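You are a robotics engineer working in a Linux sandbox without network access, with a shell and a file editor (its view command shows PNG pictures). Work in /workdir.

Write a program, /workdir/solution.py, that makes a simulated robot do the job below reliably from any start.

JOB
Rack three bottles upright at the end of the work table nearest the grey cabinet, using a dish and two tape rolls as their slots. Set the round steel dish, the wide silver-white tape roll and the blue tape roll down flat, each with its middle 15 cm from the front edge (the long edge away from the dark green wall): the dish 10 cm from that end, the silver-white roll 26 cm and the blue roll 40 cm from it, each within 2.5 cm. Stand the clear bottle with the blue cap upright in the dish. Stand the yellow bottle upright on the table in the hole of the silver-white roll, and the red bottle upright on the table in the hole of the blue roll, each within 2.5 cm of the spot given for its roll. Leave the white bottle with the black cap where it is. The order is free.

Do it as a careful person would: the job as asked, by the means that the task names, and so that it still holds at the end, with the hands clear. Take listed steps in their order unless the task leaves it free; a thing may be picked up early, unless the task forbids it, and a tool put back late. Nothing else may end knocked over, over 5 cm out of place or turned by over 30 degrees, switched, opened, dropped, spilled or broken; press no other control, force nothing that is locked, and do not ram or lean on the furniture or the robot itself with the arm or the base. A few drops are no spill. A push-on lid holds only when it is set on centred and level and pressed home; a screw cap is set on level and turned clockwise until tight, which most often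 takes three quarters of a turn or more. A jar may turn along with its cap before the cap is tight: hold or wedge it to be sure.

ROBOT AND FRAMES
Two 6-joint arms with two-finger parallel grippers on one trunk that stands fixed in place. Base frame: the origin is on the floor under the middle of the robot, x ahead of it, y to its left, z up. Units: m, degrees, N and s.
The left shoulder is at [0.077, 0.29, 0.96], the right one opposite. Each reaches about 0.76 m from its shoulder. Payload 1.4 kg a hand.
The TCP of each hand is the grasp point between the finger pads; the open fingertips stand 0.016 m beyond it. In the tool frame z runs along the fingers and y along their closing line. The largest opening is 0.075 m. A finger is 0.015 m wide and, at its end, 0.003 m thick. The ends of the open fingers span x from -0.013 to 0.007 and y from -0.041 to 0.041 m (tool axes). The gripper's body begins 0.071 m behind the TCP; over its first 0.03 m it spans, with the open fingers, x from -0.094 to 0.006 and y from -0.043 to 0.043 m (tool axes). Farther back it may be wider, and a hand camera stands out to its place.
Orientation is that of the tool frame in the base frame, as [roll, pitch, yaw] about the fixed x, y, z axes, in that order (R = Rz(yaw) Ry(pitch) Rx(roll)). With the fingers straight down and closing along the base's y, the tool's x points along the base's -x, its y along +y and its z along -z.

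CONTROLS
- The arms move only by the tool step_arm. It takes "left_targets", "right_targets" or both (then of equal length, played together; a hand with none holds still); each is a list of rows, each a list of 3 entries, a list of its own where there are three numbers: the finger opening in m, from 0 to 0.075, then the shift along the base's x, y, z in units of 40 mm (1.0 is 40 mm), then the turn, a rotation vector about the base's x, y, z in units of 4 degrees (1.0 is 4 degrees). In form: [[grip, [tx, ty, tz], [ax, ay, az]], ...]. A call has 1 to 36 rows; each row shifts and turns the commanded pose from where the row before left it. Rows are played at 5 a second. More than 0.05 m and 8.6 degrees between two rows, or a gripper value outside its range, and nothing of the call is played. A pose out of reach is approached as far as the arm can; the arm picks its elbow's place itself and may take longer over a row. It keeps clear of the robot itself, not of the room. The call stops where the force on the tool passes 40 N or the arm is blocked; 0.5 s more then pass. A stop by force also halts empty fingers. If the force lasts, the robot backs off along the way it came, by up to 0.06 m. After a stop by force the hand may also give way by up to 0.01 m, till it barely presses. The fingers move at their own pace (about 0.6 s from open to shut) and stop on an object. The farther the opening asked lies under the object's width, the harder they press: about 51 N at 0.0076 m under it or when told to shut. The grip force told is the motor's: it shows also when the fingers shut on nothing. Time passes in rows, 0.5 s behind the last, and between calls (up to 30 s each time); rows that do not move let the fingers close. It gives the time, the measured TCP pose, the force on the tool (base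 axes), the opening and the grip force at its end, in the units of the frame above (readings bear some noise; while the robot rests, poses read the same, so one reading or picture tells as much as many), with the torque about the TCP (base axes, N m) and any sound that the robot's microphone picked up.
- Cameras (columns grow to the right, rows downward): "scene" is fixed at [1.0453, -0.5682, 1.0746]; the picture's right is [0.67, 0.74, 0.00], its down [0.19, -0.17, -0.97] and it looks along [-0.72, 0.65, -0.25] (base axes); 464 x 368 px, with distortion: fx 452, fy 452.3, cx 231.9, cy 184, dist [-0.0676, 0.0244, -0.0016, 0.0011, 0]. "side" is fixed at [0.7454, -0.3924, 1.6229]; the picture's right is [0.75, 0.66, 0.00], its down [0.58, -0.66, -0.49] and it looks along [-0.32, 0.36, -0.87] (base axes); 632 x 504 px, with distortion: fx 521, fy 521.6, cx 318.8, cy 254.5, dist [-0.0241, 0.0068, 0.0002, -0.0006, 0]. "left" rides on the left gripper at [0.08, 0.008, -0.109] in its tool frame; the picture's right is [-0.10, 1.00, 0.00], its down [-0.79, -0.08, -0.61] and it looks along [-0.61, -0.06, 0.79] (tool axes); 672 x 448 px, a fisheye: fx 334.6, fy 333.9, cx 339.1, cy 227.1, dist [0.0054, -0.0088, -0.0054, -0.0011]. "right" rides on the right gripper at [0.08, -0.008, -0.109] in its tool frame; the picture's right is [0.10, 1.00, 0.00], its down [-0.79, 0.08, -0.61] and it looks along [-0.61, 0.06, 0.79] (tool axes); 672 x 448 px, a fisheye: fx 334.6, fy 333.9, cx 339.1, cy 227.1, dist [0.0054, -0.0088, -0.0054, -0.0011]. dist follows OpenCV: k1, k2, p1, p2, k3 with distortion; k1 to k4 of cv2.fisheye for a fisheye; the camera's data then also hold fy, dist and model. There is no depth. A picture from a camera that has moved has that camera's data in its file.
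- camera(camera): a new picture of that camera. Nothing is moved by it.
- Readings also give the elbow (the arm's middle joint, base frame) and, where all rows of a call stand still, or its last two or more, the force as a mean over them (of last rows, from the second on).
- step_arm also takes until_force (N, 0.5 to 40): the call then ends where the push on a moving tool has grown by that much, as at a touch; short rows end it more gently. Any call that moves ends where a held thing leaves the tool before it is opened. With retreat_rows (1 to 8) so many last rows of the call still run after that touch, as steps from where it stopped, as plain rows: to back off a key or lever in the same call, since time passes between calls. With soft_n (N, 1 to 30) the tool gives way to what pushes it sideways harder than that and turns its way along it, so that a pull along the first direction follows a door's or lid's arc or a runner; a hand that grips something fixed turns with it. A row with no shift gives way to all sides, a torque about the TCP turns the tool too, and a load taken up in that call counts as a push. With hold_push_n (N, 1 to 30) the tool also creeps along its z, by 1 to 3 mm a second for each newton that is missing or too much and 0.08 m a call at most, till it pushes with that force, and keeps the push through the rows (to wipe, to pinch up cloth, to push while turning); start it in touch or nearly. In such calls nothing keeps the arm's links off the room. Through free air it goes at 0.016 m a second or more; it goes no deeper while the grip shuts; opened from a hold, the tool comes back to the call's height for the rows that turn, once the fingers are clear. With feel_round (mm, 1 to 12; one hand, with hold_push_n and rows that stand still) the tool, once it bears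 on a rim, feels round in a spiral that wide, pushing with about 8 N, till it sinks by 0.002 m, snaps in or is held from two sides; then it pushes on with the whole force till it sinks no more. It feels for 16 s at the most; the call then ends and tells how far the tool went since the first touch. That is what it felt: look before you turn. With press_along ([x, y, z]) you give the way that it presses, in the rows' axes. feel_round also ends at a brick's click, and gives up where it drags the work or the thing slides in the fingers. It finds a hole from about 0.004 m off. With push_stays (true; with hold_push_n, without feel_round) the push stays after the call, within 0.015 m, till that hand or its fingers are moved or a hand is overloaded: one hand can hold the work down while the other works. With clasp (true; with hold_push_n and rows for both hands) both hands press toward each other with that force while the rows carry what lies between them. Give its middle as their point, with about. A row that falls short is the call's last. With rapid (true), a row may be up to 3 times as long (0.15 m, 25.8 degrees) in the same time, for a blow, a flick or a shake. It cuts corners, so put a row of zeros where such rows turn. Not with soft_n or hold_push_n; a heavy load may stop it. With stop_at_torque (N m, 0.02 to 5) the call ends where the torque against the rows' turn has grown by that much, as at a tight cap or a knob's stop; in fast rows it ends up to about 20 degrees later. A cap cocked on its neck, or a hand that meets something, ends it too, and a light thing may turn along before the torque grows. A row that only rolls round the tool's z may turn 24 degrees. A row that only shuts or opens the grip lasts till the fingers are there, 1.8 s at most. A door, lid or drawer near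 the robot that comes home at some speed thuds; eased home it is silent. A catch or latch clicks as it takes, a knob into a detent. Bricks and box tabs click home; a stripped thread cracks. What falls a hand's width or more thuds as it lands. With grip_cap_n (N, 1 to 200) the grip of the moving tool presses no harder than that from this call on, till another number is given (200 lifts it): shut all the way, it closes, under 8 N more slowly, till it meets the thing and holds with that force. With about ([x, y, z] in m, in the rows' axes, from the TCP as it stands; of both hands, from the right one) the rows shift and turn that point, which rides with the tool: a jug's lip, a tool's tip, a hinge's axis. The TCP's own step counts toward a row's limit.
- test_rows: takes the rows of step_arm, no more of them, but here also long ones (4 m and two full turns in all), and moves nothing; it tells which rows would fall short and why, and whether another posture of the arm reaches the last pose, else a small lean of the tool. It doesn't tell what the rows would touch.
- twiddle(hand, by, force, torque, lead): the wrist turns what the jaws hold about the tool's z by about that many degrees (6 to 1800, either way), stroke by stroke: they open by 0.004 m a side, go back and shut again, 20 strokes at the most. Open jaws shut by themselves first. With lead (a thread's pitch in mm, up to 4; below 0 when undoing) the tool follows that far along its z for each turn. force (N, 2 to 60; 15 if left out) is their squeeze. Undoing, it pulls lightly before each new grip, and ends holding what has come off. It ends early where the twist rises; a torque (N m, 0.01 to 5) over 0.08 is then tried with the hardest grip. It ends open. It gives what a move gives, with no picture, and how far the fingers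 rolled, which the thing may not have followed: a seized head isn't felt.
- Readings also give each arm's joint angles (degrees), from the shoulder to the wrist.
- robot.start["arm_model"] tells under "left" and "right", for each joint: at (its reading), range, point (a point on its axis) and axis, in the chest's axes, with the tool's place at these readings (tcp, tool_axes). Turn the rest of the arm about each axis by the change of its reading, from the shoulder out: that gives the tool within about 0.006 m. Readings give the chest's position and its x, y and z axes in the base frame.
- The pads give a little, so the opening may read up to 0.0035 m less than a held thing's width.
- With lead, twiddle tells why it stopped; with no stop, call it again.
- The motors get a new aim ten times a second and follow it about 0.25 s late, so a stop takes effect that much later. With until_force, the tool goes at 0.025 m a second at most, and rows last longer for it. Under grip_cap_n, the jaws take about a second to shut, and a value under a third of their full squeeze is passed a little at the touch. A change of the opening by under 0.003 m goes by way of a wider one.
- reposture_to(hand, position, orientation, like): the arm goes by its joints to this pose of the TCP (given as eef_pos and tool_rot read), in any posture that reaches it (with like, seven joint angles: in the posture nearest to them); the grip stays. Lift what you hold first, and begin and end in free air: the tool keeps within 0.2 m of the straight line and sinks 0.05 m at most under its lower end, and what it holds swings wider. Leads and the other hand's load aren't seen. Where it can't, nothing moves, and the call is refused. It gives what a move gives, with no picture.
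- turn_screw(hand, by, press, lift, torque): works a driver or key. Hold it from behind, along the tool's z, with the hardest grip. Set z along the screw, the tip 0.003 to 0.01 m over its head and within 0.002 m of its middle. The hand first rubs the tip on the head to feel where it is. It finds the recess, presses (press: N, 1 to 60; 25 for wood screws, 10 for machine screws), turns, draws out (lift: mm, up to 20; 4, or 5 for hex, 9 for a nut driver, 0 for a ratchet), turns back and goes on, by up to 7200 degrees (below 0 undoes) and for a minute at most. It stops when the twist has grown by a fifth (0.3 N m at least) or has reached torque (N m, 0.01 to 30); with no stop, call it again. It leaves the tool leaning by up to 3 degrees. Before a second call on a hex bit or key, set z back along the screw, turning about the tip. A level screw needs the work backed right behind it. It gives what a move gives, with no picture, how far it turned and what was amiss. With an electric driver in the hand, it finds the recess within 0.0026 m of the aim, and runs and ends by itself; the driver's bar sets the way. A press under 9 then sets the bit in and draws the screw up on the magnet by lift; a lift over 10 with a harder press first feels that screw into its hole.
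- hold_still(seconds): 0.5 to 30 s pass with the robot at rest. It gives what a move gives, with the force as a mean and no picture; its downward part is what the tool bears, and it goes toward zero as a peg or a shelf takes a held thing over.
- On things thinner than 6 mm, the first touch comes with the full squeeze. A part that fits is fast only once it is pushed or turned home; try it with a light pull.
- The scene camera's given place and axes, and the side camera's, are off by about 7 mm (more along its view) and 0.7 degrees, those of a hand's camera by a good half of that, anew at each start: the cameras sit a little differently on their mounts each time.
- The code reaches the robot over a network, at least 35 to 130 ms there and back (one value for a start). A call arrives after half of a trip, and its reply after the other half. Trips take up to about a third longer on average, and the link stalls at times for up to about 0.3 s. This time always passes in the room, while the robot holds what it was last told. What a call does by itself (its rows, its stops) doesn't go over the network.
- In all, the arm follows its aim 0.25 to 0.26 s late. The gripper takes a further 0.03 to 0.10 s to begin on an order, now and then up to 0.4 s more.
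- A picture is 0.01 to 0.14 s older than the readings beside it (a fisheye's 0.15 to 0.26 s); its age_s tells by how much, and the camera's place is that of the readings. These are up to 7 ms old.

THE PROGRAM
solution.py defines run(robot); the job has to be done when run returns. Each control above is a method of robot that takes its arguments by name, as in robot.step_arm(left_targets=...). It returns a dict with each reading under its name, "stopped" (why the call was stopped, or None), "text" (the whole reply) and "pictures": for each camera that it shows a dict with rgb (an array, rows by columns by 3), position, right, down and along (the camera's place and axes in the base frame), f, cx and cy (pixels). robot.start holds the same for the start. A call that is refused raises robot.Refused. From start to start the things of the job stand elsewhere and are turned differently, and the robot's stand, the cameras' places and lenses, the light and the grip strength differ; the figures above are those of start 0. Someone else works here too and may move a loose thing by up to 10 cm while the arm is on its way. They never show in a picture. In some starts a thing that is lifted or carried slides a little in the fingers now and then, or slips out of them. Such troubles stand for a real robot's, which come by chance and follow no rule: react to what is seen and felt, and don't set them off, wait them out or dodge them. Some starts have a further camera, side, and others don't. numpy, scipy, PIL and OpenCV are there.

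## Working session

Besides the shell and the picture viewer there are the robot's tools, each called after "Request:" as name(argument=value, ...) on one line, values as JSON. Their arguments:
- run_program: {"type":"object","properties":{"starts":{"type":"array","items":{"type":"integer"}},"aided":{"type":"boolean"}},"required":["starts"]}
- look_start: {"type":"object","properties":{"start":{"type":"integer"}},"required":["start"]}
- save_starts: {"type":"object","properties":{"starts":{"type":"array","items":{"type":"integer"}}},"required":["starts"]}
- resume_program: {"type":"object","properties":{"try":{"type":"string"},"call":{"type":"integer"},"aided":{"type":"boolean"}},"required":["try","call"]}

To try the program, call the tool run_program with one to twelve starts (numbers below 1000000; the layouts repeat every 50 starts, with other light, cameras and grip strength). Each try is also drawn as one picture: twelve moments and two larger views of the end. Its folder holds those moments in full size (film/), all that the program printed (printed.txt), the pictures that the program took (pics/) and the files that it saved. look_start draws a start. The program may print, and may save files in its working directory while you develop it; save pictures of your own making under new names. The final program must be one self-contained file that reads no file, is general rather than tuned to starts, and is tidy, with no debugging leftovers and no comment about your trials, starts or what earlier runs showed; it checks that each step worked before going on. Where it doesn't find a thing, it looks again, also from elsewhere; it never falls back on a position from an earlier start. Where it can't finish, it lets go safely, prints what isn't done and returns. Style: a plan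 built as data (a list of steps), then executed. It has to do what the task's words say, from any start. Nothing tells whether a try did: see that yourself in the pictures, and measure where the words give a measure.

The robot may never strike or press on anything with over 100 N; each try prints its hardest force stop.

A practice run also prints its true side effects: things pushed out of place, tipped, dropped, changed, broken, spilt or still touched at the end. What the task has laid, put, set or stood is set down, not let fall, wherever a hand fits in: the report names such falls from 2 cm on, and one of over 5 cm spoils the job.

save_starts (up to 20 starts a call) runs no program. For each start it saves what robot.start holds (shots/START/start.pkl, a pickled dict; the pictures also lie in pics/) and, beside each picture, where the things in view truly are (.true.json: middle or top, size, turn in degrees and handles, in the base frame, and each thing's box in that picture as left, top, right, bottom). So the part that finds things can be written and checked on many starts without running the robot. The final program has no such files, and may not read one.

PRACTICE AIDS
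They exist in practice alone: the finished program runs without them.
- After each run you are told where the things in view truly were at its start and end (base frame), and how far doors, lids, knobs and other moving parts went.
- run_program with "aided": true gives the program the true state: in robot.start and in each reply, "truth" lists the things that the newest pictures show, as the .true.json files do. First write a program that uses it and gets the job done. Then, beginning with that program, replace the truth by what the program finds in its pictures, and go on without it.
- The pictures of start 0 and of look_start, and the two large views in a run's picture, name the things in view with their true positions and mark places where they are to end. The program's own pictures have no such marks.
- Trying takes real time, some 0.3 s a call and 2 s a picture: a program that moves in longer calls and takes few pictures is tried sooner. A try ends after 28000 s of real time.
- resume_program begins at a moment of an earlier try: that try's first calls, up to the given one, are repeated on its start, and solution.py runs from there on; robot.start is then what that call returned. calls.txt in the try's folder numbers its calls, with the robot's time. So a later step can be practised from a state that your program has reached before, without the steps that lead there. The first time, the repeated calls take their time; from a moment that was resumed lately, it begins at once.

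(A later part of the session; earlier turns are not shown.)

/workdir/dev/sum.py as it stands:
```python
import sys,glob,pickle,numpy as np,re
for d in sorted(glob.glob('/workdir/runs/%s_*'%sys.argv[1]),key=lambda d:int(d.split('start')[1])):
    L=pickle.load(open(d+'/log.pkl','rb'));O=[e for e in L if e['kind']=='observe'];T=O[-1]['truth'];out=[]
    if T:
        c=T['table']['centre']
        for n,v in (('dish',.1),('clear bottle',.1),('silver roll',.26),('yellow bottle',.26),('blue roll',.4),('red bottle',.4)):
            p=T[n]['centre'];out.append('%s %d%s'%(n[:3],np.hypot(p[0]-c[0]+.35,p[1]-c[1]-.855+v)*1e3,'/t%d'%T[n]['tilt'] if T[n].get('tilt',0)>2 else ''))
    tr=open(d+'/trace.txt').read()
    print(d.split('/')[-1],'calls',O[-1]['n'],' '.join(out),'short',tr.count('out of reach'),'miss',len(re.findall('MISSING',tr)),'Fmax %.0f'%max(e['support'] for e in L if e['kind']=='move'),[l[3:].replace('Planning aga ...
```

Request:
run_program(starts=[220,225,226,227,228,229,230,231,232,233,234,235], aided=true)

```text
start 220: the program ran to its end; ended at 303 s after 160 calls; force stops 0; side effects: none; picture: runs/020_start220/film.png
truly, at the start (base frame, m): steel parts dish middle [0.515, -0.06, 0.781], turned -90.0 degrees; work table middle [0.83, -0.375, 0.38], turned -90.0 degrees; distilled water bottle middle [0.39, 0.188, 0.844], turned 128.0 degrees; stock parts dish top [0.515, -0.06, 0.774], turned -90.0 degrees; duct tape middle [0.4, -0.2, 0.784], turned -90.0 degrees; guitar polish bottle middle [0.386, 0.085, 0.824], turned -137.0 degrees; masking tape middle [0.53, -0.21, 0.772], turned -90.0 degrees; string cleaner bottle middle [0.38, -0.093, 0.824], turned -125.0 degrees; bottle cap middle [0.39, 0.188, 0.923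], turned 128.0 degrees; bottle cap middle [0.386, 0.085, 0.883], turned -137.0 degrees; bottle cap middle [0.45, -0.33, 0.883], turned -90.0 degrees; fret polish bottle middle [0.45, -0.33, 0.824], turned -90.0 degrees; bottle cap middle [0.38, -0.093, 0.883], turned -125.0 degrees; bench tuner middle [0.66, 0.125, 0.777], turned -82.0 degrees; tuner power button middle [0.689, 0.093, 0.795], slid to -0.0 (shut 0.0, open 0.002); old string coil middle [0.68, 0.245, 0.762], turned -90.0 degrees
truly, at the end (base frame, m): steel parts dish middle [0.484, 0.378, 0.781], turned -59.0 degrees; work table middle [0.83, -0.375, 0.38], turned -90.0 degrees; distilled water bottle middle [0.485, 0.371, 0.858], turned 157.0 degrees; stock parts dish top [0.484, 0.378, 0.774], turned -59.0 degrees; duct tape middle [0.483, 0.219, 0.784], turned -46.0 degrees; guitar polish bottle middle [0.485, 0.219, 0.824], turned -120.0 degrees; masking tape middle [0.481, 0.078, 0.772], turned -44.0 degrees; string cleaner bottle middle [0.483, 0.077, 0.824], turned -110.0 degrees; bottle cap middle [0.485, 0.371, 0.937], turned 157.0 degrees; bottle cap middle [0.485, 0.219, 0.883], turned -120.0 degrees; bottle cap middle [0.483, 0.077, 0.883], turned -110.0 degrees; bottle cap middle [0.45, -0.33, 0.883], turned -90.0 degrees; fret polish bottle middle [0.45, -0.33, 0.824], turned -90.0 degrees; old string coil middle [0.65, 0.345, 0.762], turned -90.0 degrees
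truly, parts that move: tuner power button slides from 0 (shut) to 2 (open) mm: -0 at the start, -0 to -0 on the way, -0 at the end; winder chuck turns from 0 (shut) to 360 (open) degrees: -0 at the start, -0 to -0 on the way, -0 at the end; sanitiser lid turns from 0 (shut) to 100 (open) degrees: -0 at the start, -0 to -0 on the way, -0 at the end; capo lever turns from 0 (shut) to 30 (open) degrees: -0 at the start, -0 to -0 on the way, -0 at the end
160 All three bottles are racked.

start 225: the program ran to its end; ended at 301 s after 164 calls; force stops 0; side effects: none; picture: runs/020_start225/film.png
truly, at the start (base frame, m): steel parts dish middle [0.465, -0.16, 0.781], turned -90.0 degrees; work table middle [0.78, -0.475, 0.38], turned -90.0 degrees; distilled water bottle middle [0.367, 0.136, 0.844], turned 136.0 degrees; stock parts dish top [0.465, -0.16, 0.774], turned -90.0 degrees; duct tape middle [0.35, -0.3, 0.784], turned -90.0 degrees; guitar polish bottle middle [0.356, -0.047, 0.824], turned 82.0 degrees; masking tape middle [0.48, -0.31, 0.772], turned -90.0 degrees; string cleaner bottle middle [0.301, -0.135, 0.824], turned 6.0 degrees; bottle cap middle [0.367, 0.136, 0.923], turned 136.0 degrees; bottle cap middle [0.356, -0.047, 0.883], turned 82.0 degrees; bottle cap middle [0.4, -0.43, 0.883], turned -90.0 degrees; fret polish bottle middle [0.4, -0.43, 0.824], turned -90.0 degrees; bottle cap middle [0.301, -0.135, 0.883], turned 6.0 degrees; bench tuner middle [0.61, 0.025, 0.777], turned -82.0 degrees; old string coil middle [0.63, 0.145, 0.762], turned -90.0 degrees; old string coil middle [0.6, 0.245, 0.762], turned -90.0 degrees
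truly, at the end (base frame, m): steel parts dish middle [0.437, 0.276, 0.781], turned -34.0 degrees; work table middle [0.78, -0.475, 0.38], turned -90.0 degrees; distilled water bottle middle [0.434, 0.275, 0.858], turned 166.0 degrees; stock parts dish top [0.437, 0.276, 0.774], turned -34.0 degrees; duct tape middle [0.431, 0.12, 0.784], turned -44.0 degrees; guitar polish bottle middle [0.434, 0.119, 0.824], turned 101.0 degrees; masking tape middle [0.433, -0.019, 0.772], turned -43.0 degrees; string cleaner bottle middle [0.435, -0.018, 0.824], turned 7.0 degrees; bottle cap middle [0.434, 0.275, 0.937], turned 166.0 degrees; bottle cap middle [0.4, -0.43, 0.883], turned -90.0 degrees; bottle cap middle [0.434, 0.119, 0.883], turned 101.0 degrees; fret polish bottle middle [0.4, -0.43, 0.824], turned -90.0 degrees; bottle cap middle [0.435, -0.018, 0.883], turned 7.0 degrees; old string coil middle [0.6, 0.245, 0.762], turned -90.0 degrees; old string coil middle [0.63, 0.145, 0.762], turned -90.0 degrees
truly, parts that move: tuner power button slides from 0 (shut) to 2 (open) mm: -0 at the start, -0 to -0 on the way, -0 at the end; capo lever turns from 0 (shut) to 30 (open) degrees: -0 at the start, -0 to -0 on the way, -0 at the end; winder chuck turns from 0 (shut) to 360 (open) degrees: -0 at the start, -0 to -0 on the way, -0 at the end; sanitiser lid turns from 0 (shut) to 100 (open) degrees: -0 at the start, -0 to -0 on the way, -0 at the end; winder direction switch slides from -2 (shut) to 2 (open) mm: -2 at the start, -2 to -2 on the way, -2 at the end
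164 All three bottles are racked.

start 226: the program ran to its end; ended at 301 s after 166 calls; force stops 0; side effects: none; picture: runs/020_start226/film.png
truly, at the start (base frame, m): steel parts dish middle [0.465, -0.06, 0.781], turned -90.0 degrees; work table middle [0.78, -0.375, 0.38], turned -90.0 degrees; distilled water bottle middle [0.316, 0.127, 0.844], turned -4.0 degrees; stock parts dish top [0.465, -0.06, 0.774], turned -90.0 degrees; duct tape middle [0.35, -0.2, 0.784], turned -90.0 degrees; guitar polish bottle middle [0.351, 0.022, 0.824], turned 11.0 degrees; masking tape middle [0.48, -0.21, 0.772], turned -90.0 degrees; string cleaner bottle middle [0.322, -0.056, 0.824], turned 48.0 degrees; bottle cap middle [0.322, -0.056, 0.883], turned 48.0 degrees; bottle cap middle [0.316, 0.127, 0.923], turned -5.0 degrees; bottle cap middle [0.351, 0.022, 0.883], turned 11.0 degrees; bottle cap middle [0.4, -0.33, 0.883], turned -90.0 degrees; fret polish bottle middle [0.4, -0.33, 0.824], turned -90.0 degrees; bench tuner middle [0.61, 0.125, 0.777], turned -82.0 degrees; old string coil middle [0.6, 0.345, 0.762], turned -90.0 degrees; old string coil middle [0.63, 0.245, 0.762], turned -90.0 degrees
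truly, at the end (base frame, m): steel parts dish middle [0.434, 0.379, 0.781], turned -76.0 degrees; work table middle [0.78, -0.375, 0.38], turned -90.0 degrees; distilled water bottle middle [0.434, 0.379, 0.858], turned 41.0 degrees; stock parts dish top [0.434, 0.379, 0.774], turned -76.0 degrees; duct tape middle [0.432, 0.221, 0.784], turned -43.0 degrees; guitar polish bottle middle [0.434, 0.222, 0.824], turned 70.0 degrees; masking tape middle [0.434, 0.081, 0.772], turned -72.0 degrees; string cleaner bottle middle [0.435, 0.082, 0.824], turned 79.0 degrees; bottle cap middle [0.434, 0.379, 0.937], turned 41.0 degrees; bottle cap middle [0.434, 0.222, 0.883], turned 70.0 degrees; bottle cap middle [0.435, 0.082, 0.883], turned 79.0 degrees; bottle cap middle [0.4, -0.33, 0.883], turned -90.0 degrees; fret polish bottle middle [0.4, -0.33, 0.824], turned -90.0 degrees; old string coil middle [0.6, 0.345, 0.762], turned -90.0 degrees; old string coil middle [0.63, 0.245, 0.762], turned -90.0 degrees; bench tuner middle [0.61, 0.125, 0.777], turned -82.0 degrees
truly, parts that move: tuner power button slides from 0 (shut) to 2 (open) mm: -0 at the start, -0 to -0 on the way, -0 at the end; capo lever turns from 0 (shut) to 30 (open) degrees: -0 at the start, -0 to -0 on the way, -0 at the end; winder chuck turns from 0 (shut) to 360 (open) degrees: -0 at the start, -0 to -0 on the way, -0 at the end; sanitiser lid turns from 0 (shut) to 100 (open) degrees: -0 at the start, -0 to -0 on the way, -0 at the end
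9 Planning again: the dish is not seen where it was expected
166 All three bottles are racked.

start 227: the program ran to its end; ended at 381 s after 201 calls; force stops 0; side effects: none; picture: runs/020_start227/film.png
truly, at the start (base frame, m): steel parts dish middle [0.565, -0.11, 0.781], turned -90.0 degrees; work table middle [0.88, -0.425, 0.38], turned -90.0 degrees; distilled water bottle middle [0.415, 0.182, 0.844], turned 9.0 degrees; stock parts dish top [0.565, -0.11, 0.774], turned -90.0 degrees; duct tape middle [0.45, -0.25, 0.784], turned -90.0 degrees; guitar polish bottle middle [0.469, 0.021, 0.824], turned 1.0 degrees; masking tape middle [0.58, -0.26, 0.772], turned -90.0 degrees; string cleaner bottle middle [0.42, -0.094, 0.824], turned -153.0 degrees; bottle cap middle [0.415, 0.182, 0.923], turned 9.0 degrees; bottle cap middle [0.469, 0.021, 0.883], turned 1.0 degrees; bottle cap middle [0.5, -0.38, 0.883], turned -90.0 degrees; bottle cap middle [0.42, -0.094, 0.883], turned -153.0 degrees; fret polish bottle middle [0.5, -0.38, 0.824], turned -90.0 degrees
truly, at the end (base frame, m): steel parts dish middle [0.532, 0.331, 0.781], turned -61.0 degrees; work table middle [0.88, -0.425, 0.38], turned -90.0 degrees; distilled water bottle middle [0.532, 0.331, 0.858], turned 26.0 degrees; stock parts dish top [0.532, 0.331, 0.774], turned -61.0 degrees; duct tape middle [0.53, 0.171, 0.784], turned -122.0 degrees; guitar polish bottle middle [0.531, 0.171, 0.824], turned -14.0 degrees; masking tape middle [0.532, 0.029, 0.772], turned -86.0 degrees; string cleaner bottle middle [0.54, 0.026, 0.824], turned -138.0 degrees; bottle cap middle [0.532, 0.331, 0.937], turned 26.0 degrees; bottle cap middle [0.531, 0.171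, 0.883], turned -14.0 degrees; bottle cap middle [0.5, -0.38, 0.883], turned -90.0 degrees; fret polish bottle middle [0.5, -0.38, 0.824], turned -90.0 degrees; bottle cap middle [0.54, 0.026, 0.883], turned -138.0 degrees
truly, parts that move: tuner power button slides from 0 (shut) to 2 (open) mm: -0 at the start, -0 to -0 on the way, -0 at the end; winder chuck turns from 0 (shut) to 360 (open) degrees: -0 at the start, -0 to -0 on the way, -0 at the end; capo lever turns from 0 (shut) to 30 (open) degrees: -0 at the start, -0 to -0 on the way, -0 at the end; sanitiser lid turns from 0 (shut) to 100 (open) degrees: -0 at the start, -0 to -0 on the way, -0 at the end; sanitiser start button slides from 0 (shut) to 1 (open) mm: -0 at the start, -0 to -0 on the way, -0 at the end
201 All three bottles are racked.

start 228: the program ran to its end; ended at 361 s after 192 calls; force stops 0; side effects: none; picture: runs/020_start228/film.png
truly, at the start (base frame, m): steel parts dish middle [0.515, -0.11, 0.781], turned -90.0 degrees; work table middle [0.83, -0.425, 0.38], turned -90.0 degrees; distilled water bottle middle [0.379, 0.119, 0.844], turned -70.0 degrees; stock parts dish top [0.515, -0.11, 0.774], turned -90.0 degrees; duct tape middle [0.391, -0.277, 0.784], turned -97.0 degrees; guitar polish bottle middle [0.397, -0.044, 0.824], turned -172.0 degrees; masking tape middle [0.53, -0.26, 0.772], turned -90.0 degrees; string cleaner bottle middle [0.393, -0.143, 0.824], turned 35.0 degrees; bottle cap middle [0.379, 0.119, 0.923], turned -70.0 degrees; bottle cap middle [0.393, -0.143, 0.883], turned 35.0 degrees; bottle cap middle [0.397, -0.044, 0.883], turned -172.0 degrees; bottle cap middle [0.45, -0.38, 0.883], turned -90.0 degrees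; fret polish bottle middle [0.45, -0.38, 0.824], turned -90.0 degrees
truly, at the end (base frame, m): steel parts dish middle [0.485, 0.326, 0.781], turned -31.0 degrees; work table middle [0.83, -0.425, 0.38], turned -90.0 degrees; distilled water bottle middle [0.486, 0.326, 0.858], turned -40.0 degrees; stock parts dish top [0.485, 0.326, 0.774], turned -31.0 degrees; duct tape middle [0.48, 0.17, 0.784], turned -79.0 degrees; guitar polish bottle middle [0.482, 0.169, 0.824], turned -97.0 degrees; masking tape middle [0.481, 0.029, 0.772], turned -114.0 degrees; string cleaner bottle middle [0.484, 0.028, 0.824], turned 65.0 degrees; bottle cap middle [0.486, 0.326, 0.937], turned -40.0 degrees; bottle cap middle [0.482, 0.169, 0.883], turned -97.0 degrees; bottle cap middle [0.45, -0.38, 0.883], turned -90.0 degrees; fret polish bottle middle [0.45, -0.38, 0.824], turned -90.0 degrees; bottle cap middle [0.484, 0.028, 0.883], turned 65.0 degrees; old string coil middle [0.65, 0.295, 0.762], turned -90.0 degrees
truly, parts that move: tuner power button slides from 0 (shut) to 2 (open) mm: -0 at the start, -0 to -0 on the way, -0 at the end; capo lever turns from 0 (shut) to 30 (open) degrees: -0 at the start, -0 to -0 on the way, -0 at the end; winder chuck turns from 0 (shut) to 360 (open) degrees: -0 at the start, -0 to -0 on the way, -0 at the end; sanitiser lid turns from 0 (shut) to 100 (open) degrees: -0 at the start, -0 to -0 on the way, -0 at the end; sanitiser start button slides from 0 (shut) to 1 (open) mm: -0 at the start, -0 to -0 on the way, -0 at the end
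192 All three bottles are racked.

start 229: the program ran to its end; ended at 356 s after 179 calls; force stops 0; side effects: none; picture: runs/020_start229/film.png
truly, at the start (base frame, m): steel parts dish middle [0.563, -0.111, 0.781], turned 87.0 degrees; work table middle [0.88, -0.475, 0.38], turned -90.0 degrees; distilled water bottle middle [0.406, 0.13, 0.844], turned 88.0 degrees; stock parts dish top [0.563, -0.111, 0.774], turned 87.0 degrees; duct tape middle [0.45, -0.3, 0.784], turned -90.0 degrees; guitar polish bottle middle [0.408, -0.085, 0.824], turned -104.0 degrees; masking tape middle [0.582, -0.282, 0.772], turned 88.0 degrees; string cleaner bottle middle [0.436, -0.195, 0.824], turned 64.0 degrees; bottle cap middle [0.408, -0.085, 0.883], turned -104.0 degrees; bottle cap middle [0.406, 0.13, 0.923], turned 88.0 degrees; bottle cap middle [0.436, -0.195, 0.883], turned 64.0 degrees; bottle cap middle [0.5, -0.43, 0.883], turned -90.0 degrees; fret polish bottle middle [0.5, -0.43, 0.824], turned -90.0 degrees
truly, at the end (base frame, m): steel parts dish middle [0.533, 0.277, 0.781], turned 132.0 degrees; work table middle [0.88, -0.475, 0.38], turned -90.0 degrees; distilled water bottle middle [0.532, 0.275, 0.858], turned 119.0 degrees; stock parts dish top [0.533, 0.277, 0.774], turned 132.0 degrees; duct tape middle [0.538, 0.123, 0.784], turned -40.0 degrees; guitar polish bottle middle [0.538, 0.122, 0.824], turned -89.0 degrees; masking tape middle [0.535, -0.021, 0.772], turned 133.0 degrees; string cleaner bottle middle [0.542, -0.016, 0.824], turned 79.0 degrees; bottle cap middle [0.532, 0.275, 0.937], turned 119.0 degrees; bottle cap middle [0.538, 0.122, 0.883], turned -89.0 degrees; bottle cap middle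 [0.5, -0.43, 0.883], turned -90.0 degrees; fret polish bottle middle [0.5, -0.43, 0.824], turned -90.0 degrees; bottle cap middle [0.542, -0.016, 0.883], turned 79.0 degrees
truly, parts that move: tuner power button slides from 0 (shut) to 2 (open) mm: -0 at the start, -0 to -0 on the way, -0 at the end; capo lever turns from 0 (shut) to 30 (open) degrees: -0 at the start, -0 to -0 on the way, -0 at the end; winder chuck turns from 0 (shut) to 360 (open) degrees: -0 at the start, -0 to -0 on the way, -0 at the end; sanitiser lid turns from 0 (shut) to 100 (open) degrees: -0 at the start, -0 to -0 on the way, -0 at the end
116 Planning again: the blue roll is not seen where it was expected
179 All three bottles are racked.

start 230: the program ran to its end; ended at 343 s after 181 calls; force stops 0; side effects: none; picture: runs/020_start230/film.png
truly, at the start (base frame, m): steel parts dish middle [0.451, -0.081, 0.781], turned 91.0 degrees; work table middle [0.78, -0.425, 0.38], turned -90.0 degrees; distilled water bottle middle [0.365, 0.14, 0.844], turned -175.0 degrees; stock parts dish top [0.451, -0.081, 0.774], turned 91.0 degrees; duct tape middle [0.35, -0.25, 0.784], turned -90.0 degrees; guitar polish bottle middle [0.335, 0.061, 0.824], turned 75.0 degrees; masking tape middle [0.48, -0.26, 0.772], turned -90.0 degrees; string cleaner bottle middle [0.302, -0.146, 0.824], turned 56.0 degrees; bottle cap middle [0.365, 0.14, 0.923], turned -175.0 degrees; bottle cap middle [0.335, 0.061, 0.883], turned 75.0 degrees; bottle cap middle [0.4, -0.38, 0.883], turned -90.0 degrees; fret polish bottle middle [0.4, -0.38, 0.824], turned -90.0 degrees; bottle cap middle [0.302, -0.146, 0.883], turned 56.0 degrees; bench tuner middle [0.61,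 0.075, 0.777], turned -82.0 degrees; tuner power button middle [0.639, 0.043, 0.795], slid to -0.0 (shut 0.0, open 0.002); old string coil middle [0.63, 0.195, 0.762], turned -90.0 degrees
truly, at the end (base frame, m): steel parts dish middle [0.432, 0.33, 0.781], turned 147.0 degrees; work table middle [0.78, -0.425, 0.38], turned -90.0 degrees; distilled water bottle middle [0.431, 0.331, 0.858], turned -146.0 degrees; stock parts dish top [0.432, 0.33, 0.774], turned 147.0 degrees; duct tape middle [0.432, 0.171, 0.784], turned -57.0 degrees; guitar polish bottle middle [0.434, 0.17, 0.824], turned 106.0 degrees; masking tape middle [0.431, 0.03, 0.772], turned -58.0 degrees; string cleaner bottle middle [0.429, 0.029, 0.824], turned 67.0 degrees; bottle cap middle [0.431, 0.331, 0.937], turned -146.0 degrees; bottle cap middle [0.434, 0.17, 0.883], turned 106.0 degrees; bottle cap middle [0.4, -0.38, 0.883], turned -90.0 degrees; fret polish bottle middle [0.4, -0.38, 0.824], turned -90.0 degrees; bottle cap middle [0.429, 0.029, 0.883], turned 67.0 degrees; old string coil middle [0.6, 0.295, 0.762], turned -90.0 degrees; old string coil middle [0.63, 0.195, 0.762], turned -90.0 degrees; bench tuner middle [0.61, 0.075, 0.777], turned -82.0 degrees
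truly, parts that move: tuner power button slides from 0 (shut) to 2 (open) mm: -0 at the start, -0 to -0 on the way, -0 at the end; capo lever turns from 0 (shut) to 30 (open) degrees: -0 at the start, -0 to -0 on the way, -0 at the end; winder chuck turns from 0 (shut) to 360 (open) degrees: -0 at the start, -0 to -0 on the way, -0 at the end; sanitiser lid turns from 0 (shut) to 100 (open) degrees: -0 at the start, -0 to -0 on the way, -0 at the end
119 Planning again: the right arm stopped in row 11 (right hand): the held thing left the tool; the commanded pose is now the measured one
181 All three bottles are racked.

start 231: the program ran to its end; ended at 303 s after 162 calls; force stops 0; side effects: none; picture: runs/020_start231/film.png
truly, at the start (base frame, m): steel parts dish middle [0.445, -0.05, 0.781], turned -9.0 degrees; work table middle [0.78, -0.425, 0.38], turned -90.0 degrees; distilled water bottle middle [0.37, 0.1, 0.844], turned -83.0 degrees; stock parts dish top [0.445, -0.05, 0.774], turned -9.0 degrees; duct tape middle [0.35, -0.25, 0.784], turned -90.0 degrees; guitar polish bottle middle [0.316, -0.006, 0.824], turned -72.0 degrees; masking tape middle [0.48, -0.26, 0.772], turned -90.0 degrees; string cleaner bottle middle [0.301, -0.096, 0.824], turned 179.0 degrees; bottle cap middle [0.37, 0.1, 0.923], turned -83.0 degrees; bottle cap middle [0.301, -0.096, 0.883], turned 179.0 degrees; bottle cap middle [0.316, -0.006, 0.883], turned -72.0 degrees; bottle cap middle [0.4, -0.38, 0.883], turned -90.0 degrees; fret polish bottle middle [0.4, -0.38, 0.824], turned -90.0 degrees; bench tuner middle [0.61, 0.075, 0.777], turned -82.0 degrees; tuner power button middle [0.639, 0.043, 0.795], slid to -0.0 (shut 0.0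, open 0.002); old string coil middle [0.63, 0.195, 0.762], turned -90.0 degrees
truly, at the end (base frame, m): steel parts dish middle [0.431, 0.328, 0.781], turned 95.0 degrees; work table middle [0.78, -0.425, 0.38], turned -90.0 degrees; distilled water bottle middle [0.432, 0.328, 0.858], turned -53.0 degrees; duct tape middle [0.432, 0.169, 0.784], turned -17.0 degrees; guitar polish bottle middle [0.434, 0.17, 0.824], turned 3.0 degrees; masking tape middle [0.43, 0.03, 0.772], turned -42.0 degrees; string cleaner bottle middle [0.433, 0.028, 0.824], turned -152.0 degrees; bottle cap middle [0.432, 0.328, 0.937], turned -53.0 degrees; bottle cap middle [0.434, 0.17, 0.883], turned 3.0 degrees; bottle cap middle [0.4, -0.38, 0.883], turned -90.0 degrees; fret polish bottle middle [0.4, -0.38, 0.824], turned -90.0 degrees; bottle cap middle [0.433, 0.028, 0.883], turned -152.0 degrees; old string coil middle [0.6, 0.295, 0.762], turned -90.0 degrees; old string coil middle [0.63, 0.195, 0.762], turned -90.0 degrees; bench tuner middle [0.61, 0.075, 0.777], turned -82.0 degrees
truly, parts that move: tuner power button slides from 0 (shut) to 2 (open) mm: -0 at the start, -0 to -0 on the way, -0 at the end; capo lever turns from 0 (shut) to 30 (open) degrees: -0 at the start, -0 to -0 on the way, -0 at the end; winder chuck turns from 0 (shut) to 360 (open) degrees: -0 at the start, -0 to -0 on the way, -0 at the end; sanitiser lid turns from 0 (shut) to 100 (open) degrees: -0 at the start, -0 to -0 on the way, -0 at the end
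162 All three bottles are racked.

start 232: the program ran to its end; ended at 322 s after 175 calls; force stops 0; side effects: none; picture: runs/020_start232/film.png
truly, at the start (base frame, m): steel parts dish middle [0.444, -0.08, 0.781], turned -86.0 degrees; work table middle [0.78, -0.425, 0.38], turned -90.0 degrees; distilled water bottle middle [0.32, 0.128, 0.844], turned 97.0 degrees; stock parts dish top [0.444, -0.08, 0.774], turned -86.0 degrees; duct tape middle [0.35, -0.25, 0.784], turned -90.0 degrees; guitar polish bottle middle [0.323, 0.009, 0.824], turned -102.0 degrees; masking tape middle [0.48, -0.26, 0.772], turned -90.0 degrees; string cleaner bottle middle [0.309, -0.101, 0.824], turned 178.0 degrees; bottle cap middle [0.32, 0.128, 0.923], turned 97.0 degrees; bottle cap middle [0.309, -0.101, 0.883], turned 178.0 degrees; bottle cap middle [0.323, 0.009, 0.883], turned -102.0 degrees; bottle cap middle [0.4, -0.38, 0.883], turned -90.0 degrees; fret polish bottle middle [0.4, -0.38, 0.824], turned -90.0 degrees; bench tuner middle [0.61, 0.075, 0.777], turned -82.0 degrees; tuner power button middle [0.639, 0.043, 0.795], slid to -0.0 (shut 0.0, open 0.002); old string coil middle [0.63, 0.195, 0.762], turned -90.0 degrees
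truly, at the end (base frame, m): steel parts dish middle [0.435, 0.33, 0.781], turned -9.0 degrees; work table middle [0.78, -0.425, 0.38], turned -90.0 degrees; distilled water bottle middle [0.435, 0.33, 0.858], turned 127.0 degrees; stock parts dish top [0.435, 0.33, 0.774], turned -9.0 degrees; duct tape middle [0.43, 0.171, 0.784], turned -44.0 degrees; guitar polish bottle middle [0.434, 0.17, 0.824], turned -90.0 degrees; masking tape middle [0.432, 0.031, 0.772], turned -44.0 degrees; string cleaner bottle middle [0.433, 0.031, 0.824], turned -160.0 degrees; bottle cap middle [0.435, 0.33, 0.937], turned 127.0 degrees; bottle cap middle [0.434, 0.17, 0.883], turned -90.0 degrees; bottle cap middle [0.4, -0.38, 0.883], turned -90.0 degrees; fret polish bottle middle [0.4, -0.38, 0.824], turned -90.0 degrees; bottle cap middle [0.433, 0.031, 0.883], turned -160.0 degrees; old string coil middle [0.6, 0.295, 0.762], turned -90.0 degrees; old string coil middle [0.63, 0.195, 0.762], turned -90.0 degrees; bench tuner middle [0.61, 0.075, 0.777], turned -82.0 degrees
truly, parts that move: tuner power button slides from 0 (shut) to 2 (open) mm: -0 at the start, -0 to -0 on the way, -0 at the end; capo lever turns from 0 (shut) to 30 (open) degrees: -0 at the start, -0 to -0 on the way, -0 at the end; winder chuck turns from 0 (shut) to 360 (open) degrees: -0 at the start, -0 to -0 on the way, -0 at the end; sanitiser lid turns from 0 (shut) to 100 (open) degrees: -0 at the start, -0 to -0 on the way, -0 at the end; winder direction switch slides from -2 (shut) to 2 (open) mm: -2 at the start, -2 to -2 on the way, -2 at the end
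103 Planning again: the left hand does not get down
175 All three bottles are racked.

start 233: the program ran to its end; ended at 387 s after 202 calls; force stops 0; side effects: none; picture: runs/020_start233/film.png
truly, at the start (base frame, m): steel parts dish middle [0.499, -0.085, 0.781], turned 88.0 degrees; work table middle [0.83, -0.425, 0.38], turned -90.0 degrees; distilled water bottle middle [0.386, 0.144, 0.844], turned 141.0 degrees; stock parts dish top [0.499, -0.085, 0.774], turned 88.0 degrees; duct tape middle [0.4, -0.243, 0.784], turned 89.0 degrees; guitar polish bottle middle [0.361, 0.015, 0.824], turned -67.0 degrees; masking tape middle [0.53, -0.26, 0.772], turned -90.0 degrees; string cleaner bottle middle [0.36, -0.13, 0.824], turned -85.0 degrees; bottle cap middle [0.386, 0.144, 0.923], turned 141.0 degrees; bottle cap middle [0.361, 0.015, 0.883], turned -67.0 degrees; bottle cap middle [0.45, -0.38, 0.883], turned -90.0 degrees; bottle cap middle [0.36, -0.13, 0.883], turned -85.0 degrees; fret polish bottle middle [0.45, -0.38, 0.824], turned -90.0 degrees; bench tuner middle [0.66, 0.075, 0.777], turned -82.0 degrees; tuner power button middle [0.689, 0.043, 0.795], slid to -0.0 (shut 0.0, open 0.002); old string coil middle [0.68, 0.195, 0.762], turned -90.0 degrees
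truly, at the end (base frame, m): steel parts dish middle [0.485, 0.329, 0.781], turned 176.0 degrees; work table middle [0.83, -0.425, 0.38], turned -90.0 degrees; distilled water bottle middle [0.484, 0.327, 0.858], turned 174.0 degrees; stock parts dish top [0.485, 0.329, 0.774], turned 176.0 degrees; duct tape middle [0.482, 0.169, 0.784], turned 106.0 degrees; guitar polish bottle middle [0.485, 0.167, 0.824], turned -32.0 degrees; masking tape middle [0.48, 0.028, 0.772], turned -28.0 degrees; string cleaner bottle middle [0.482, 0.029, 0.824], turned -81.0 degrees; bottle cap middle [0.484, 0.327, 0.937], turned 174.0 degrees; bottle cap middle [0.485, 0.167, 0.883], turned -32.0 degrees; bottle cap middle [0.45, -0.38, 0.883], turned -90.0 degrees; fret polish bottle middle [0.45, -0.38, 0.824], turned -90.0 degrees; bottle cap middle [0.482, 0.029, 0.883], turned -81.0 degrees; old string coil middle [0.65, 0.295, 0.762], turned -90.0 degrees
truly, parts that move: tuner power button slides from 0 (shut) to 2 (open) mm: -0 at the start, -0 to -0 on the way, -0 at the end; capo lever turns from 0 (shut) to 30 (open) degrees: -0 at the start, -0 to -0 on the way, -0 at the end; winder chuck turns from 0 (shut) to 360 (open) degrees: -0 at the start, -0 to -0 on the way, -0 at the end; sanitiser lid turns from 0 (shut) to 100 (open) degrees: -0 at the start, -0 to -0 on the way, -0 at the end; winder direction switch slides from -2 (shut) to 2 (open) mm: -2 at the start, -2 to -2 on the way, -2 at the end
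9 Planning again: the dish is not seen where it was expected
152 Planning again: the red bottle does not sit well in the fingers
202 All three bottles are racked.

start 234: the program ran to its end; ended at 304 s after 163 calls; force stops 0; side effects: none; picture: runs/020_start234/film.png
truly, at the start (base frame, m): steel parts dish middle [0.493, -0.089, 0.781], turned -84.0 degrees; work table middle [0.83, -0.425, 0.38], turned -90.0 degrees; distilled water bottle middle [0.4, 0.164, 0.844], turned 110.0 degrees; stock parts dish top [0.493, -0.089, 0.774], turned -84.0 degrees; duct tape middle [0.393, -0.269, 0.784], turned -172.0 degrees; guitar polish bottle middle [0.353, -0.01, 0.824], turned 2.0 degrees; masking tape middle [0.53, -0.26, 0.772], turned -90.0 degrees; string cleaner bottle middle [0.364, -0.153, 0.824], turned -156.0 degrees; bottle cap middle [0.4, 0.164, 0.923], turned 110.0 degrees; bottle cap middle [0.364, -0.153, 0.883], turned -156.0 degrees; bottle cap middle [0.353, -0.01, 0.883], turned 2.0 degrees; bottle cap middle [0.45, -0.38, 0.883], turned -90.0 degrees; fret polish bottle middle [0.45, -0.38, 0.824], turned -90.0 degrees; bench tuner middle [0.66, 0.075, 0.777], turned -82.0 degrees; old string coil middle [0.65, 0.295, 0.762], turned -90.0 degrees; old string coil middle [0.68, 0.195, 0.762], turned -90.0 degrees
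truly, at the end (base frame, m): steel parts dish middle [0.486, 0.326, 0.781], turned -26.0 degrees; work table middle [0.83, -0.425, 0.38], turned -90.0 degrees; distilled water bottle middle [0.487, 0.328, 0.858], turned 126.0 degrees; stock parts dish top [0.486, 0.326, 0.774], turned -26.0 degrees; duct tape middle [0.485, 0.171, 0.784], turned -110.0 degrees; guitar polish bottle middle [0.483, 0.171, 0.824], turned 32.0 degrees; masking tape middle [0.482, 0.03, 0.772], turned -30.0 degrees; string cleaner bottle middle [0.484, 0.033, 0.824], turned -157.0 degrees; bottle cap middle [0.487, 0.328, 0.937], turned 126.0 degrees; bottle cap middle [0.483, 0.171, 0.883], turned 32.0 degrees; bottle cap middle [0.45, -0.38, 0.883], turned -90.0 degrees; fret polish bottle middle [0.45, -0.38, 0.824], turned -90.0 degrees; bottle cap middle [0.484, 0.033, 0.883], turned -157.0 degrees; old string coil middle [0.65, 0.295, 0.762], turned -90.0 degrees
truly, parts that move: tuner power button slides from 0 (shut) to 2 (open) mm: -0 at the start, -0 to -0 on the way, -0 at the end; capo lever turns from 0 (shut) to 30 (open) degrees: -0 at the start, -0 to -0 on the way, -0 at the end; winder chuck turns from 0 (shut) to 360 (open) degrees: -0 at the start, -0 to -0 on the way, -0 at the end; sanitiser lid turns from 0 (shut) to 100 (open) degrees: -0 at the start, -0 to -0 on the way, -0 at the end
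163 All three bottles are racked.

start 235: the program ran to its end; ended at 327 s after 180 calls; force stops 0; side effects: none; picture: runs/020_start235/film.png
truly, at the start (base frame, m): steel parts dish middle [0.515, -0.06, 0.781], turned -90.0 degrees; work table middle [0.83, -0.375, 0.38], turned -90.0 degrees; distilled water bottle middle [0.427, 0.16, 0.844], turned -171.0 degrees; stock parts dish top [0.515, -0.06, 0.774], turned -90.0 degrees; duct tape middle [0.4, -0.2, 0.784], turned -90.0 degrees; guitar polish bottle middle [0.4, 0.057, 0.824], turned 11.0 degrees; masking tape middle [0.53, -0.21, 0.772], turned -90.0 degrees; string cleaner bottle middle [0.39, -0.048, 0.824], turned 153.0 degrees; bottle cap middle [0.427, 0.16, 0.923], turned -171.0 degrees; bottle cap middle [0.4, 0.057, 0.883], turned 11.0 degrees; bottle cap middle [0.45, -0.33, 0.883], turned -90.0 degrees; bottle cap middle [0.39, -0.048, 0.883], turned 153.0 degrees; fret polish bottle middle [0.45, -0.33, 0.824], turned -90.0 degrees; bench tuner middle [0.66, 0.125, 0.777], turned -82.0 degrees
truly, at the end (base frame, m): steel parts dish middle [0.477, 0.382, 0.781], turned -108.0 degrees; work table middle [0.83, -0.375, 0.38], turned -90.0 degrees; distilled water bottle middle [0.478, 0.382, 0.858], turned -108.0 degrees; stock parts dish top [0.477, 0.382, 0.774], turned -108.0 degrees; duct tape middle [0.48, 0.22, 0.784], turned -28.0 degrees; guitar polish bottle middle [0.484, 0.221, 0.824], turned 11.0 degrees; masking tape middle [0.483, 0.082, 0.772], turned -89.0 degrees; string cleaner bottle middle [0.487, 0.082, 0.824], turned 168.0 degrees; bottle cap middle [0.478, 0.382, 0.937], turned -108.0 degrees; bottle cap middle [0.484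, 0.221, 0.883], turned 11.0 degrees; bottle cap middle [0.487, 0.082, 0.883], turned 168.0 degrees; bottle cap middle [0.45, -0.33, 0.883], turned -90.0 degrees; fret polish bottle middle [0.45, -0.33, 0.824], turned -90.0 degrees; old string coil middle [0.65, 0.345, 0.762], turned -90.0 degrees
truly, parts that move: tuner power button slides from 0 (shut) to 2 (open) mm: -0 at the start, -0 to -0 on the way, -0 at the end; capo lever turns from 0 (shut) to 30 (open) degrees: -0 at the start, -0 to -0 on the way, -0 at the end; winder chuck turns from 0 (shut) to 360 (open) degrees: -0 at the start, -0 to -0 on the way, -0 at the end; sanitiser lid turns from 0 (shut) to 100 (open) degrees: -0 at the start, -0 to -0 on the way, -0 at the end
46 Planning again: the left arm stopped in row 9 (left hand): the held thing left the tool; the commanded pose is now the measured one
180 All three bottles are racked.
```

```bash
cd /workdir; cat /tmp/p4a.txt; python3 dev/sum.py 020; grep -n -B14 -A16 '!!.*does not get down' runs/020_start232/trace.txt | cut -c1-190
```

```text
9 cal {'right'}
64 cal {'left'}
106 right miss ['yel']
[  0 116] table bias [ 0.7 -0.3] [1.8 1.1] offsets [0.1 0.1 0.1 2.3 1.1 2. ]
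020_start220 calls 160 dis 4 cle 10 sil 3 yel 5 blu 2 red 4 short 0 miss 1 Fmax 4 []
020_start225 calls 164 dis 8 cle 6 sil 0 yel 4 blu 3 red 5 short 0 miss 1 Fmax 5 []
020_start226 calls 166 dis 4 cle 4 sil 2 yel 4 blu 4 red 5 short 0 miss 0 Fmax 4 ['the dish is not seen where it was expected']
020_start227 calls 201 dis 2 cle 2 sil 1 yel 1 blu 2 red 10 short 1 miss 0 Fmax 4 []
020_start228 calls 192 dis 6 cle 7 sil 0 yel 2 blu 1 red 4 short 0 miss 0 Fmax 4 []
020_start229 calls 179 dis 4 cle 5 sil 8 yel 8 blu 5 red 12 short 0 miss 0 Fmax 4 ['the blue roll is not seen where it was expected']
020_start230 calls 181 dis 1 cle 1 sil 2 yel 3 blu 0 red 1 short 1 miss 0 Fmax 6 ['the right arm stopped in row 11 (right hand): the held thing left the ']
020_start231 calls 162 dis 2 cle 2 sil 2 yel 3 blu 0 red 3 short 0 miss 0 Fmax 4 []
020_start232 calls 175 dis 4 cle 4 sil 1 yel 3 blu 2 red 3 short 0 miss 0 Fmax 8 ['the left hand does not get down']
020_start233 calls 202 dis 5 cle 4 sil 2 yel 5 blu 1 red 2 short 1 miss 0 Fmax 5 ['the dish is not seen where it was expected', 'the red bottle does not sit well in the fingers']
020_start234 calls 163 dis 7 cle 7 sil 5 yel 3 blu 2 red 5 short 0 miss 0 Fmax 4 []
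020_start235 calls 180 dis 3 cle 2 sil 0 yel 4 blu 3 red 7 short 0 miss 1 Fmax 4 ['the left arm stopped in row 9 (left hand): the held thing left the too']
114-   91 LOOK left 0.3s blu 0.2/0.96 e=-1,0,1 | yel 0.9/0.81 e=0,0,0 | red 0.8/0.82 e=0,-1,0 | whi 0.4/0.89 e=1,-1,0 | sil 1.0/0.99 e=0,0,0 | dis 0.2/0.90 e=-1,1,0 | tab 0.89
115-   92 t=178.3 l n=12 d=[ -3.5  -1.4 -79.8] p=[314.    6.6 852.6] g=75.0/75.0 gf=0 F=[-0.5  0.1  1.7] 
116-   93 LOOK left 0.3s yel 0.9/0.76 e=0,0,0 | red 0.4/0.85 e=0,-1,0 | whi 0.8/0.69 e=0,-1,0 | sil 0.9/0.99 e=0,0,0 | tab 0.95
117-   94 t=180.5 l n= 6 d=[-1.4 -0.9 -4.6] p=[312.3   6.  848.2] g=75.0/75.0 gf=0 F=[-0.8  1.6  1.6] 
118-   95 t=181.9 l n= 3 d=[0. 0. 0.] p=[310.7   7.  845.9] g=42.3/0.0 gf=60 F=[-0.4  1.   1.1] 
119-   96 t=184.1 l n= 8 d=[ 3.2 -3.1 35. ] p=[310.2   8.4 867.4] g=42.3/0.0 gf=60 F=[ 0.5 -0.2 -3.8] 
120-   97 LOOK scene 0.3s blu 1.0/0.86 e=-1,-1,1 | red 0.4/0.64 e=0,-1,0 | cle 0.9/0.83 e=0,0,0 | whi 1.0/0.78 e=0,-1,0 | sil 0.9/0.96 e=0,-1,0 | dis 0.9/0.74 e=-2,0,0 | tab 1.00
121-   98 LOOK left 0.3s yel* 0.4/0.92 e=-1,-1,2 tilt 1/0 | red 0.7/0.82 e=0,-1,0 | whi 0.9/0.69 e=0,-1,0 | sil 0.9/0.99 e=0,-1,0 | tab 0.97
122-   99 t=189.9 l n=20 d=[111.  164.5  43.6] p=[424.2 168.7 924. ] g=42.3/0.0 gf=60 F=[ 0.1 -0.5  0.5] 
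123-        err [2.  0.1 1.5] top 60
124-  100 LOOK left 0.5s blu 1.0/0.86 e=-1,0,1 | yel* 0.4/0.74 e=-1,0,3 tilt 1/1 | red 0.4/0.78 e=0,-1,0 | cle 0.7/0.84 e=0,1,0 | whi 0.4/0.97 e=0,-1,0 | sil 0.8/0.98 e=0,0,0 | dis 0.4/1.00 
125-  101 t=194.7 l n=11 d=[ -3.4   2.4 -70.8] p=[419.8 170.2 853.3] g=42.0/0.0 gf=58 F=[0.1 0.1 0.7] 
126-  102 LOOK left 0.3s blu 1.0/0.90 e=-1,-1,1 | yel* 0.3/0.89 e=-2,0,11 tilt 1/0 | red 0.2/0.56 e=0,-1,0 | cle 0.5/0.90 e=-1,1,0 | sil 0.7/0.96 e=0,-1,0 | dis 0.5/0.93 e=-1,0,0 | tab 0.98
127-  103 t=197.1 l n= 7 d=[  3.6  -1.2 -15.3] p=[420.5 170.2 848.8] g=42.0/0.0 gf=58 F=[ 1.4 -0.5  8.1] 
128:!! Planning again: the left hand does not get down
129-  104 LOOK left 0.3s blu 1.0/0.91 e=-1,-1,1 | yel* 0.3/0.81 e=-3,1,12 tilt 1/1 | red 0.1/0.69 e=0,-1,0 | cle 0.5/0.94 e=-1,0,0 | sil 0.7/0.96 e=0,-1,0 | dis 0.5/0.85 e=-1,0,0 | tab 0.98
130-  105 t=200.7 l n= 9 d=[ 7.4 -2.  77.2] p=[426.4 169.2 900.1] g=42.0/0.0 gf=58 F=[-0.1 -0.8 -4.3] 
131-        err [  1.9   0.3 -14.9] top 66
132-  106 LOOK left 0.4s blu 1.0/0.87 e=-1,-1,1 | yel* 0.5/0.86 e=-3,0,7 tilt 0/1 | red 0.3/0.78 e=0,-1,0 | cle 0.6/0.77 e=-1,1,0 | whi 0.3/0.92 e=0,-2,0 | sil 0.8/0.98 e=0,0,0 | dis 0.4/0.9
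133-  107 t=204.7 l n= 9 d=[ -6.4   2.7 -56.1] p=[424.3 170.7 858.4] g=42.0/0.0 gf=58 F=[-0.4 -0.1  0.3] 
134-  108 LOOK left 0.3s blu 1.0/0.91 e=-1,-1,1 | yel* 0.4/0.92 e=-3,0,7 tilt 1/2 | red 0.1/0.62 e=0,-2,0 | cle 0.5/0.83 e=-1,1,0 | whi 0.2/0.86 e=0,-2,0 | sil 0.8/0.95 e=0,0,0 | dis 0.5/0.8
135-  109 t=207.2 l n= 7 d=[ -1.1  -1.8 -16.4] p=[423.  169.2 849.6] g=42.0/0.0 gf=58 F=[-0.9  0.7  4.7] 
136-  110 t=208.9 l n= 6 d=[ 1.9  3.3 -7.2] p=[423.8 171.1 848.7] g=42.0/0.0 gf=58 F=[-3.8  0.9  7.5] 
137-  111 t=210.3 l n= 3 d=[0. 0. 0.] p=[426.5 170.1 837.9] g=45.9/46.0 gf=0 F=[-0.7  0.2  2.3] 
138-  112 t=211.7 l n= 3 d=[0. 0. 0.] p=[426.2 170.3 836.9] g=51.9/52.0 gf=0 F=[-1.6  0.5  1.2] 
139-  113 t=213.1 l n= 3 d=[0. 0. 0.] p=[426.2 170.3 836.9] g=75.0/75.0 gf=0 F=[-2.2  0.2  1. ] 
140-  114 LOOK left 0.3s blu 1.0/0.91 e=-1,-1,1 | yel 0.6/0.73 e=-3,1,0 | cle 0.4/0.88 e=-1,0,0 | sil 0.7/0.97 e=0,0,0 | dis 0.5/0.78 e=-1,0,0 | tab 1.00
141-  115 t=216.9 l n=14 d=[  2.9  -0.9 118. ] p=[426.9 170.8 943. ] g=75.0/75.0 gf=0 F=[ 0.7 -0.5 -2. ] 
142-  116 LOOK left 0.4s blu 1.0/0.85 e=-1,-1,1 | yel 0.9/0.87 e=-1,0,0 | red 0.4/0.71 e=0,-1,0 | cle 0.7/0.85 e=-1,1,0 | whi 0.4/0.95 e=0,-2,0 | sil 0.8/0.95 e=0,0,0 | dis 0.4/0.97 e=-1,0,0
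143-  117 t=219.8 l n= 9 d=[-0.6  0.2 34.4] p=[426.4 170.7 986.5] g=75.0/75.0 gf=0 F=[-5.7  1.9 -3. ] 
144-  118 t=222.8 l n=11 d=[-120.9   98.    36.8] p=[ 309.5  268.7 1023.3] g=75.0/75.0 gf=0 F=[ 3.1 -1.2  2.3] 
```

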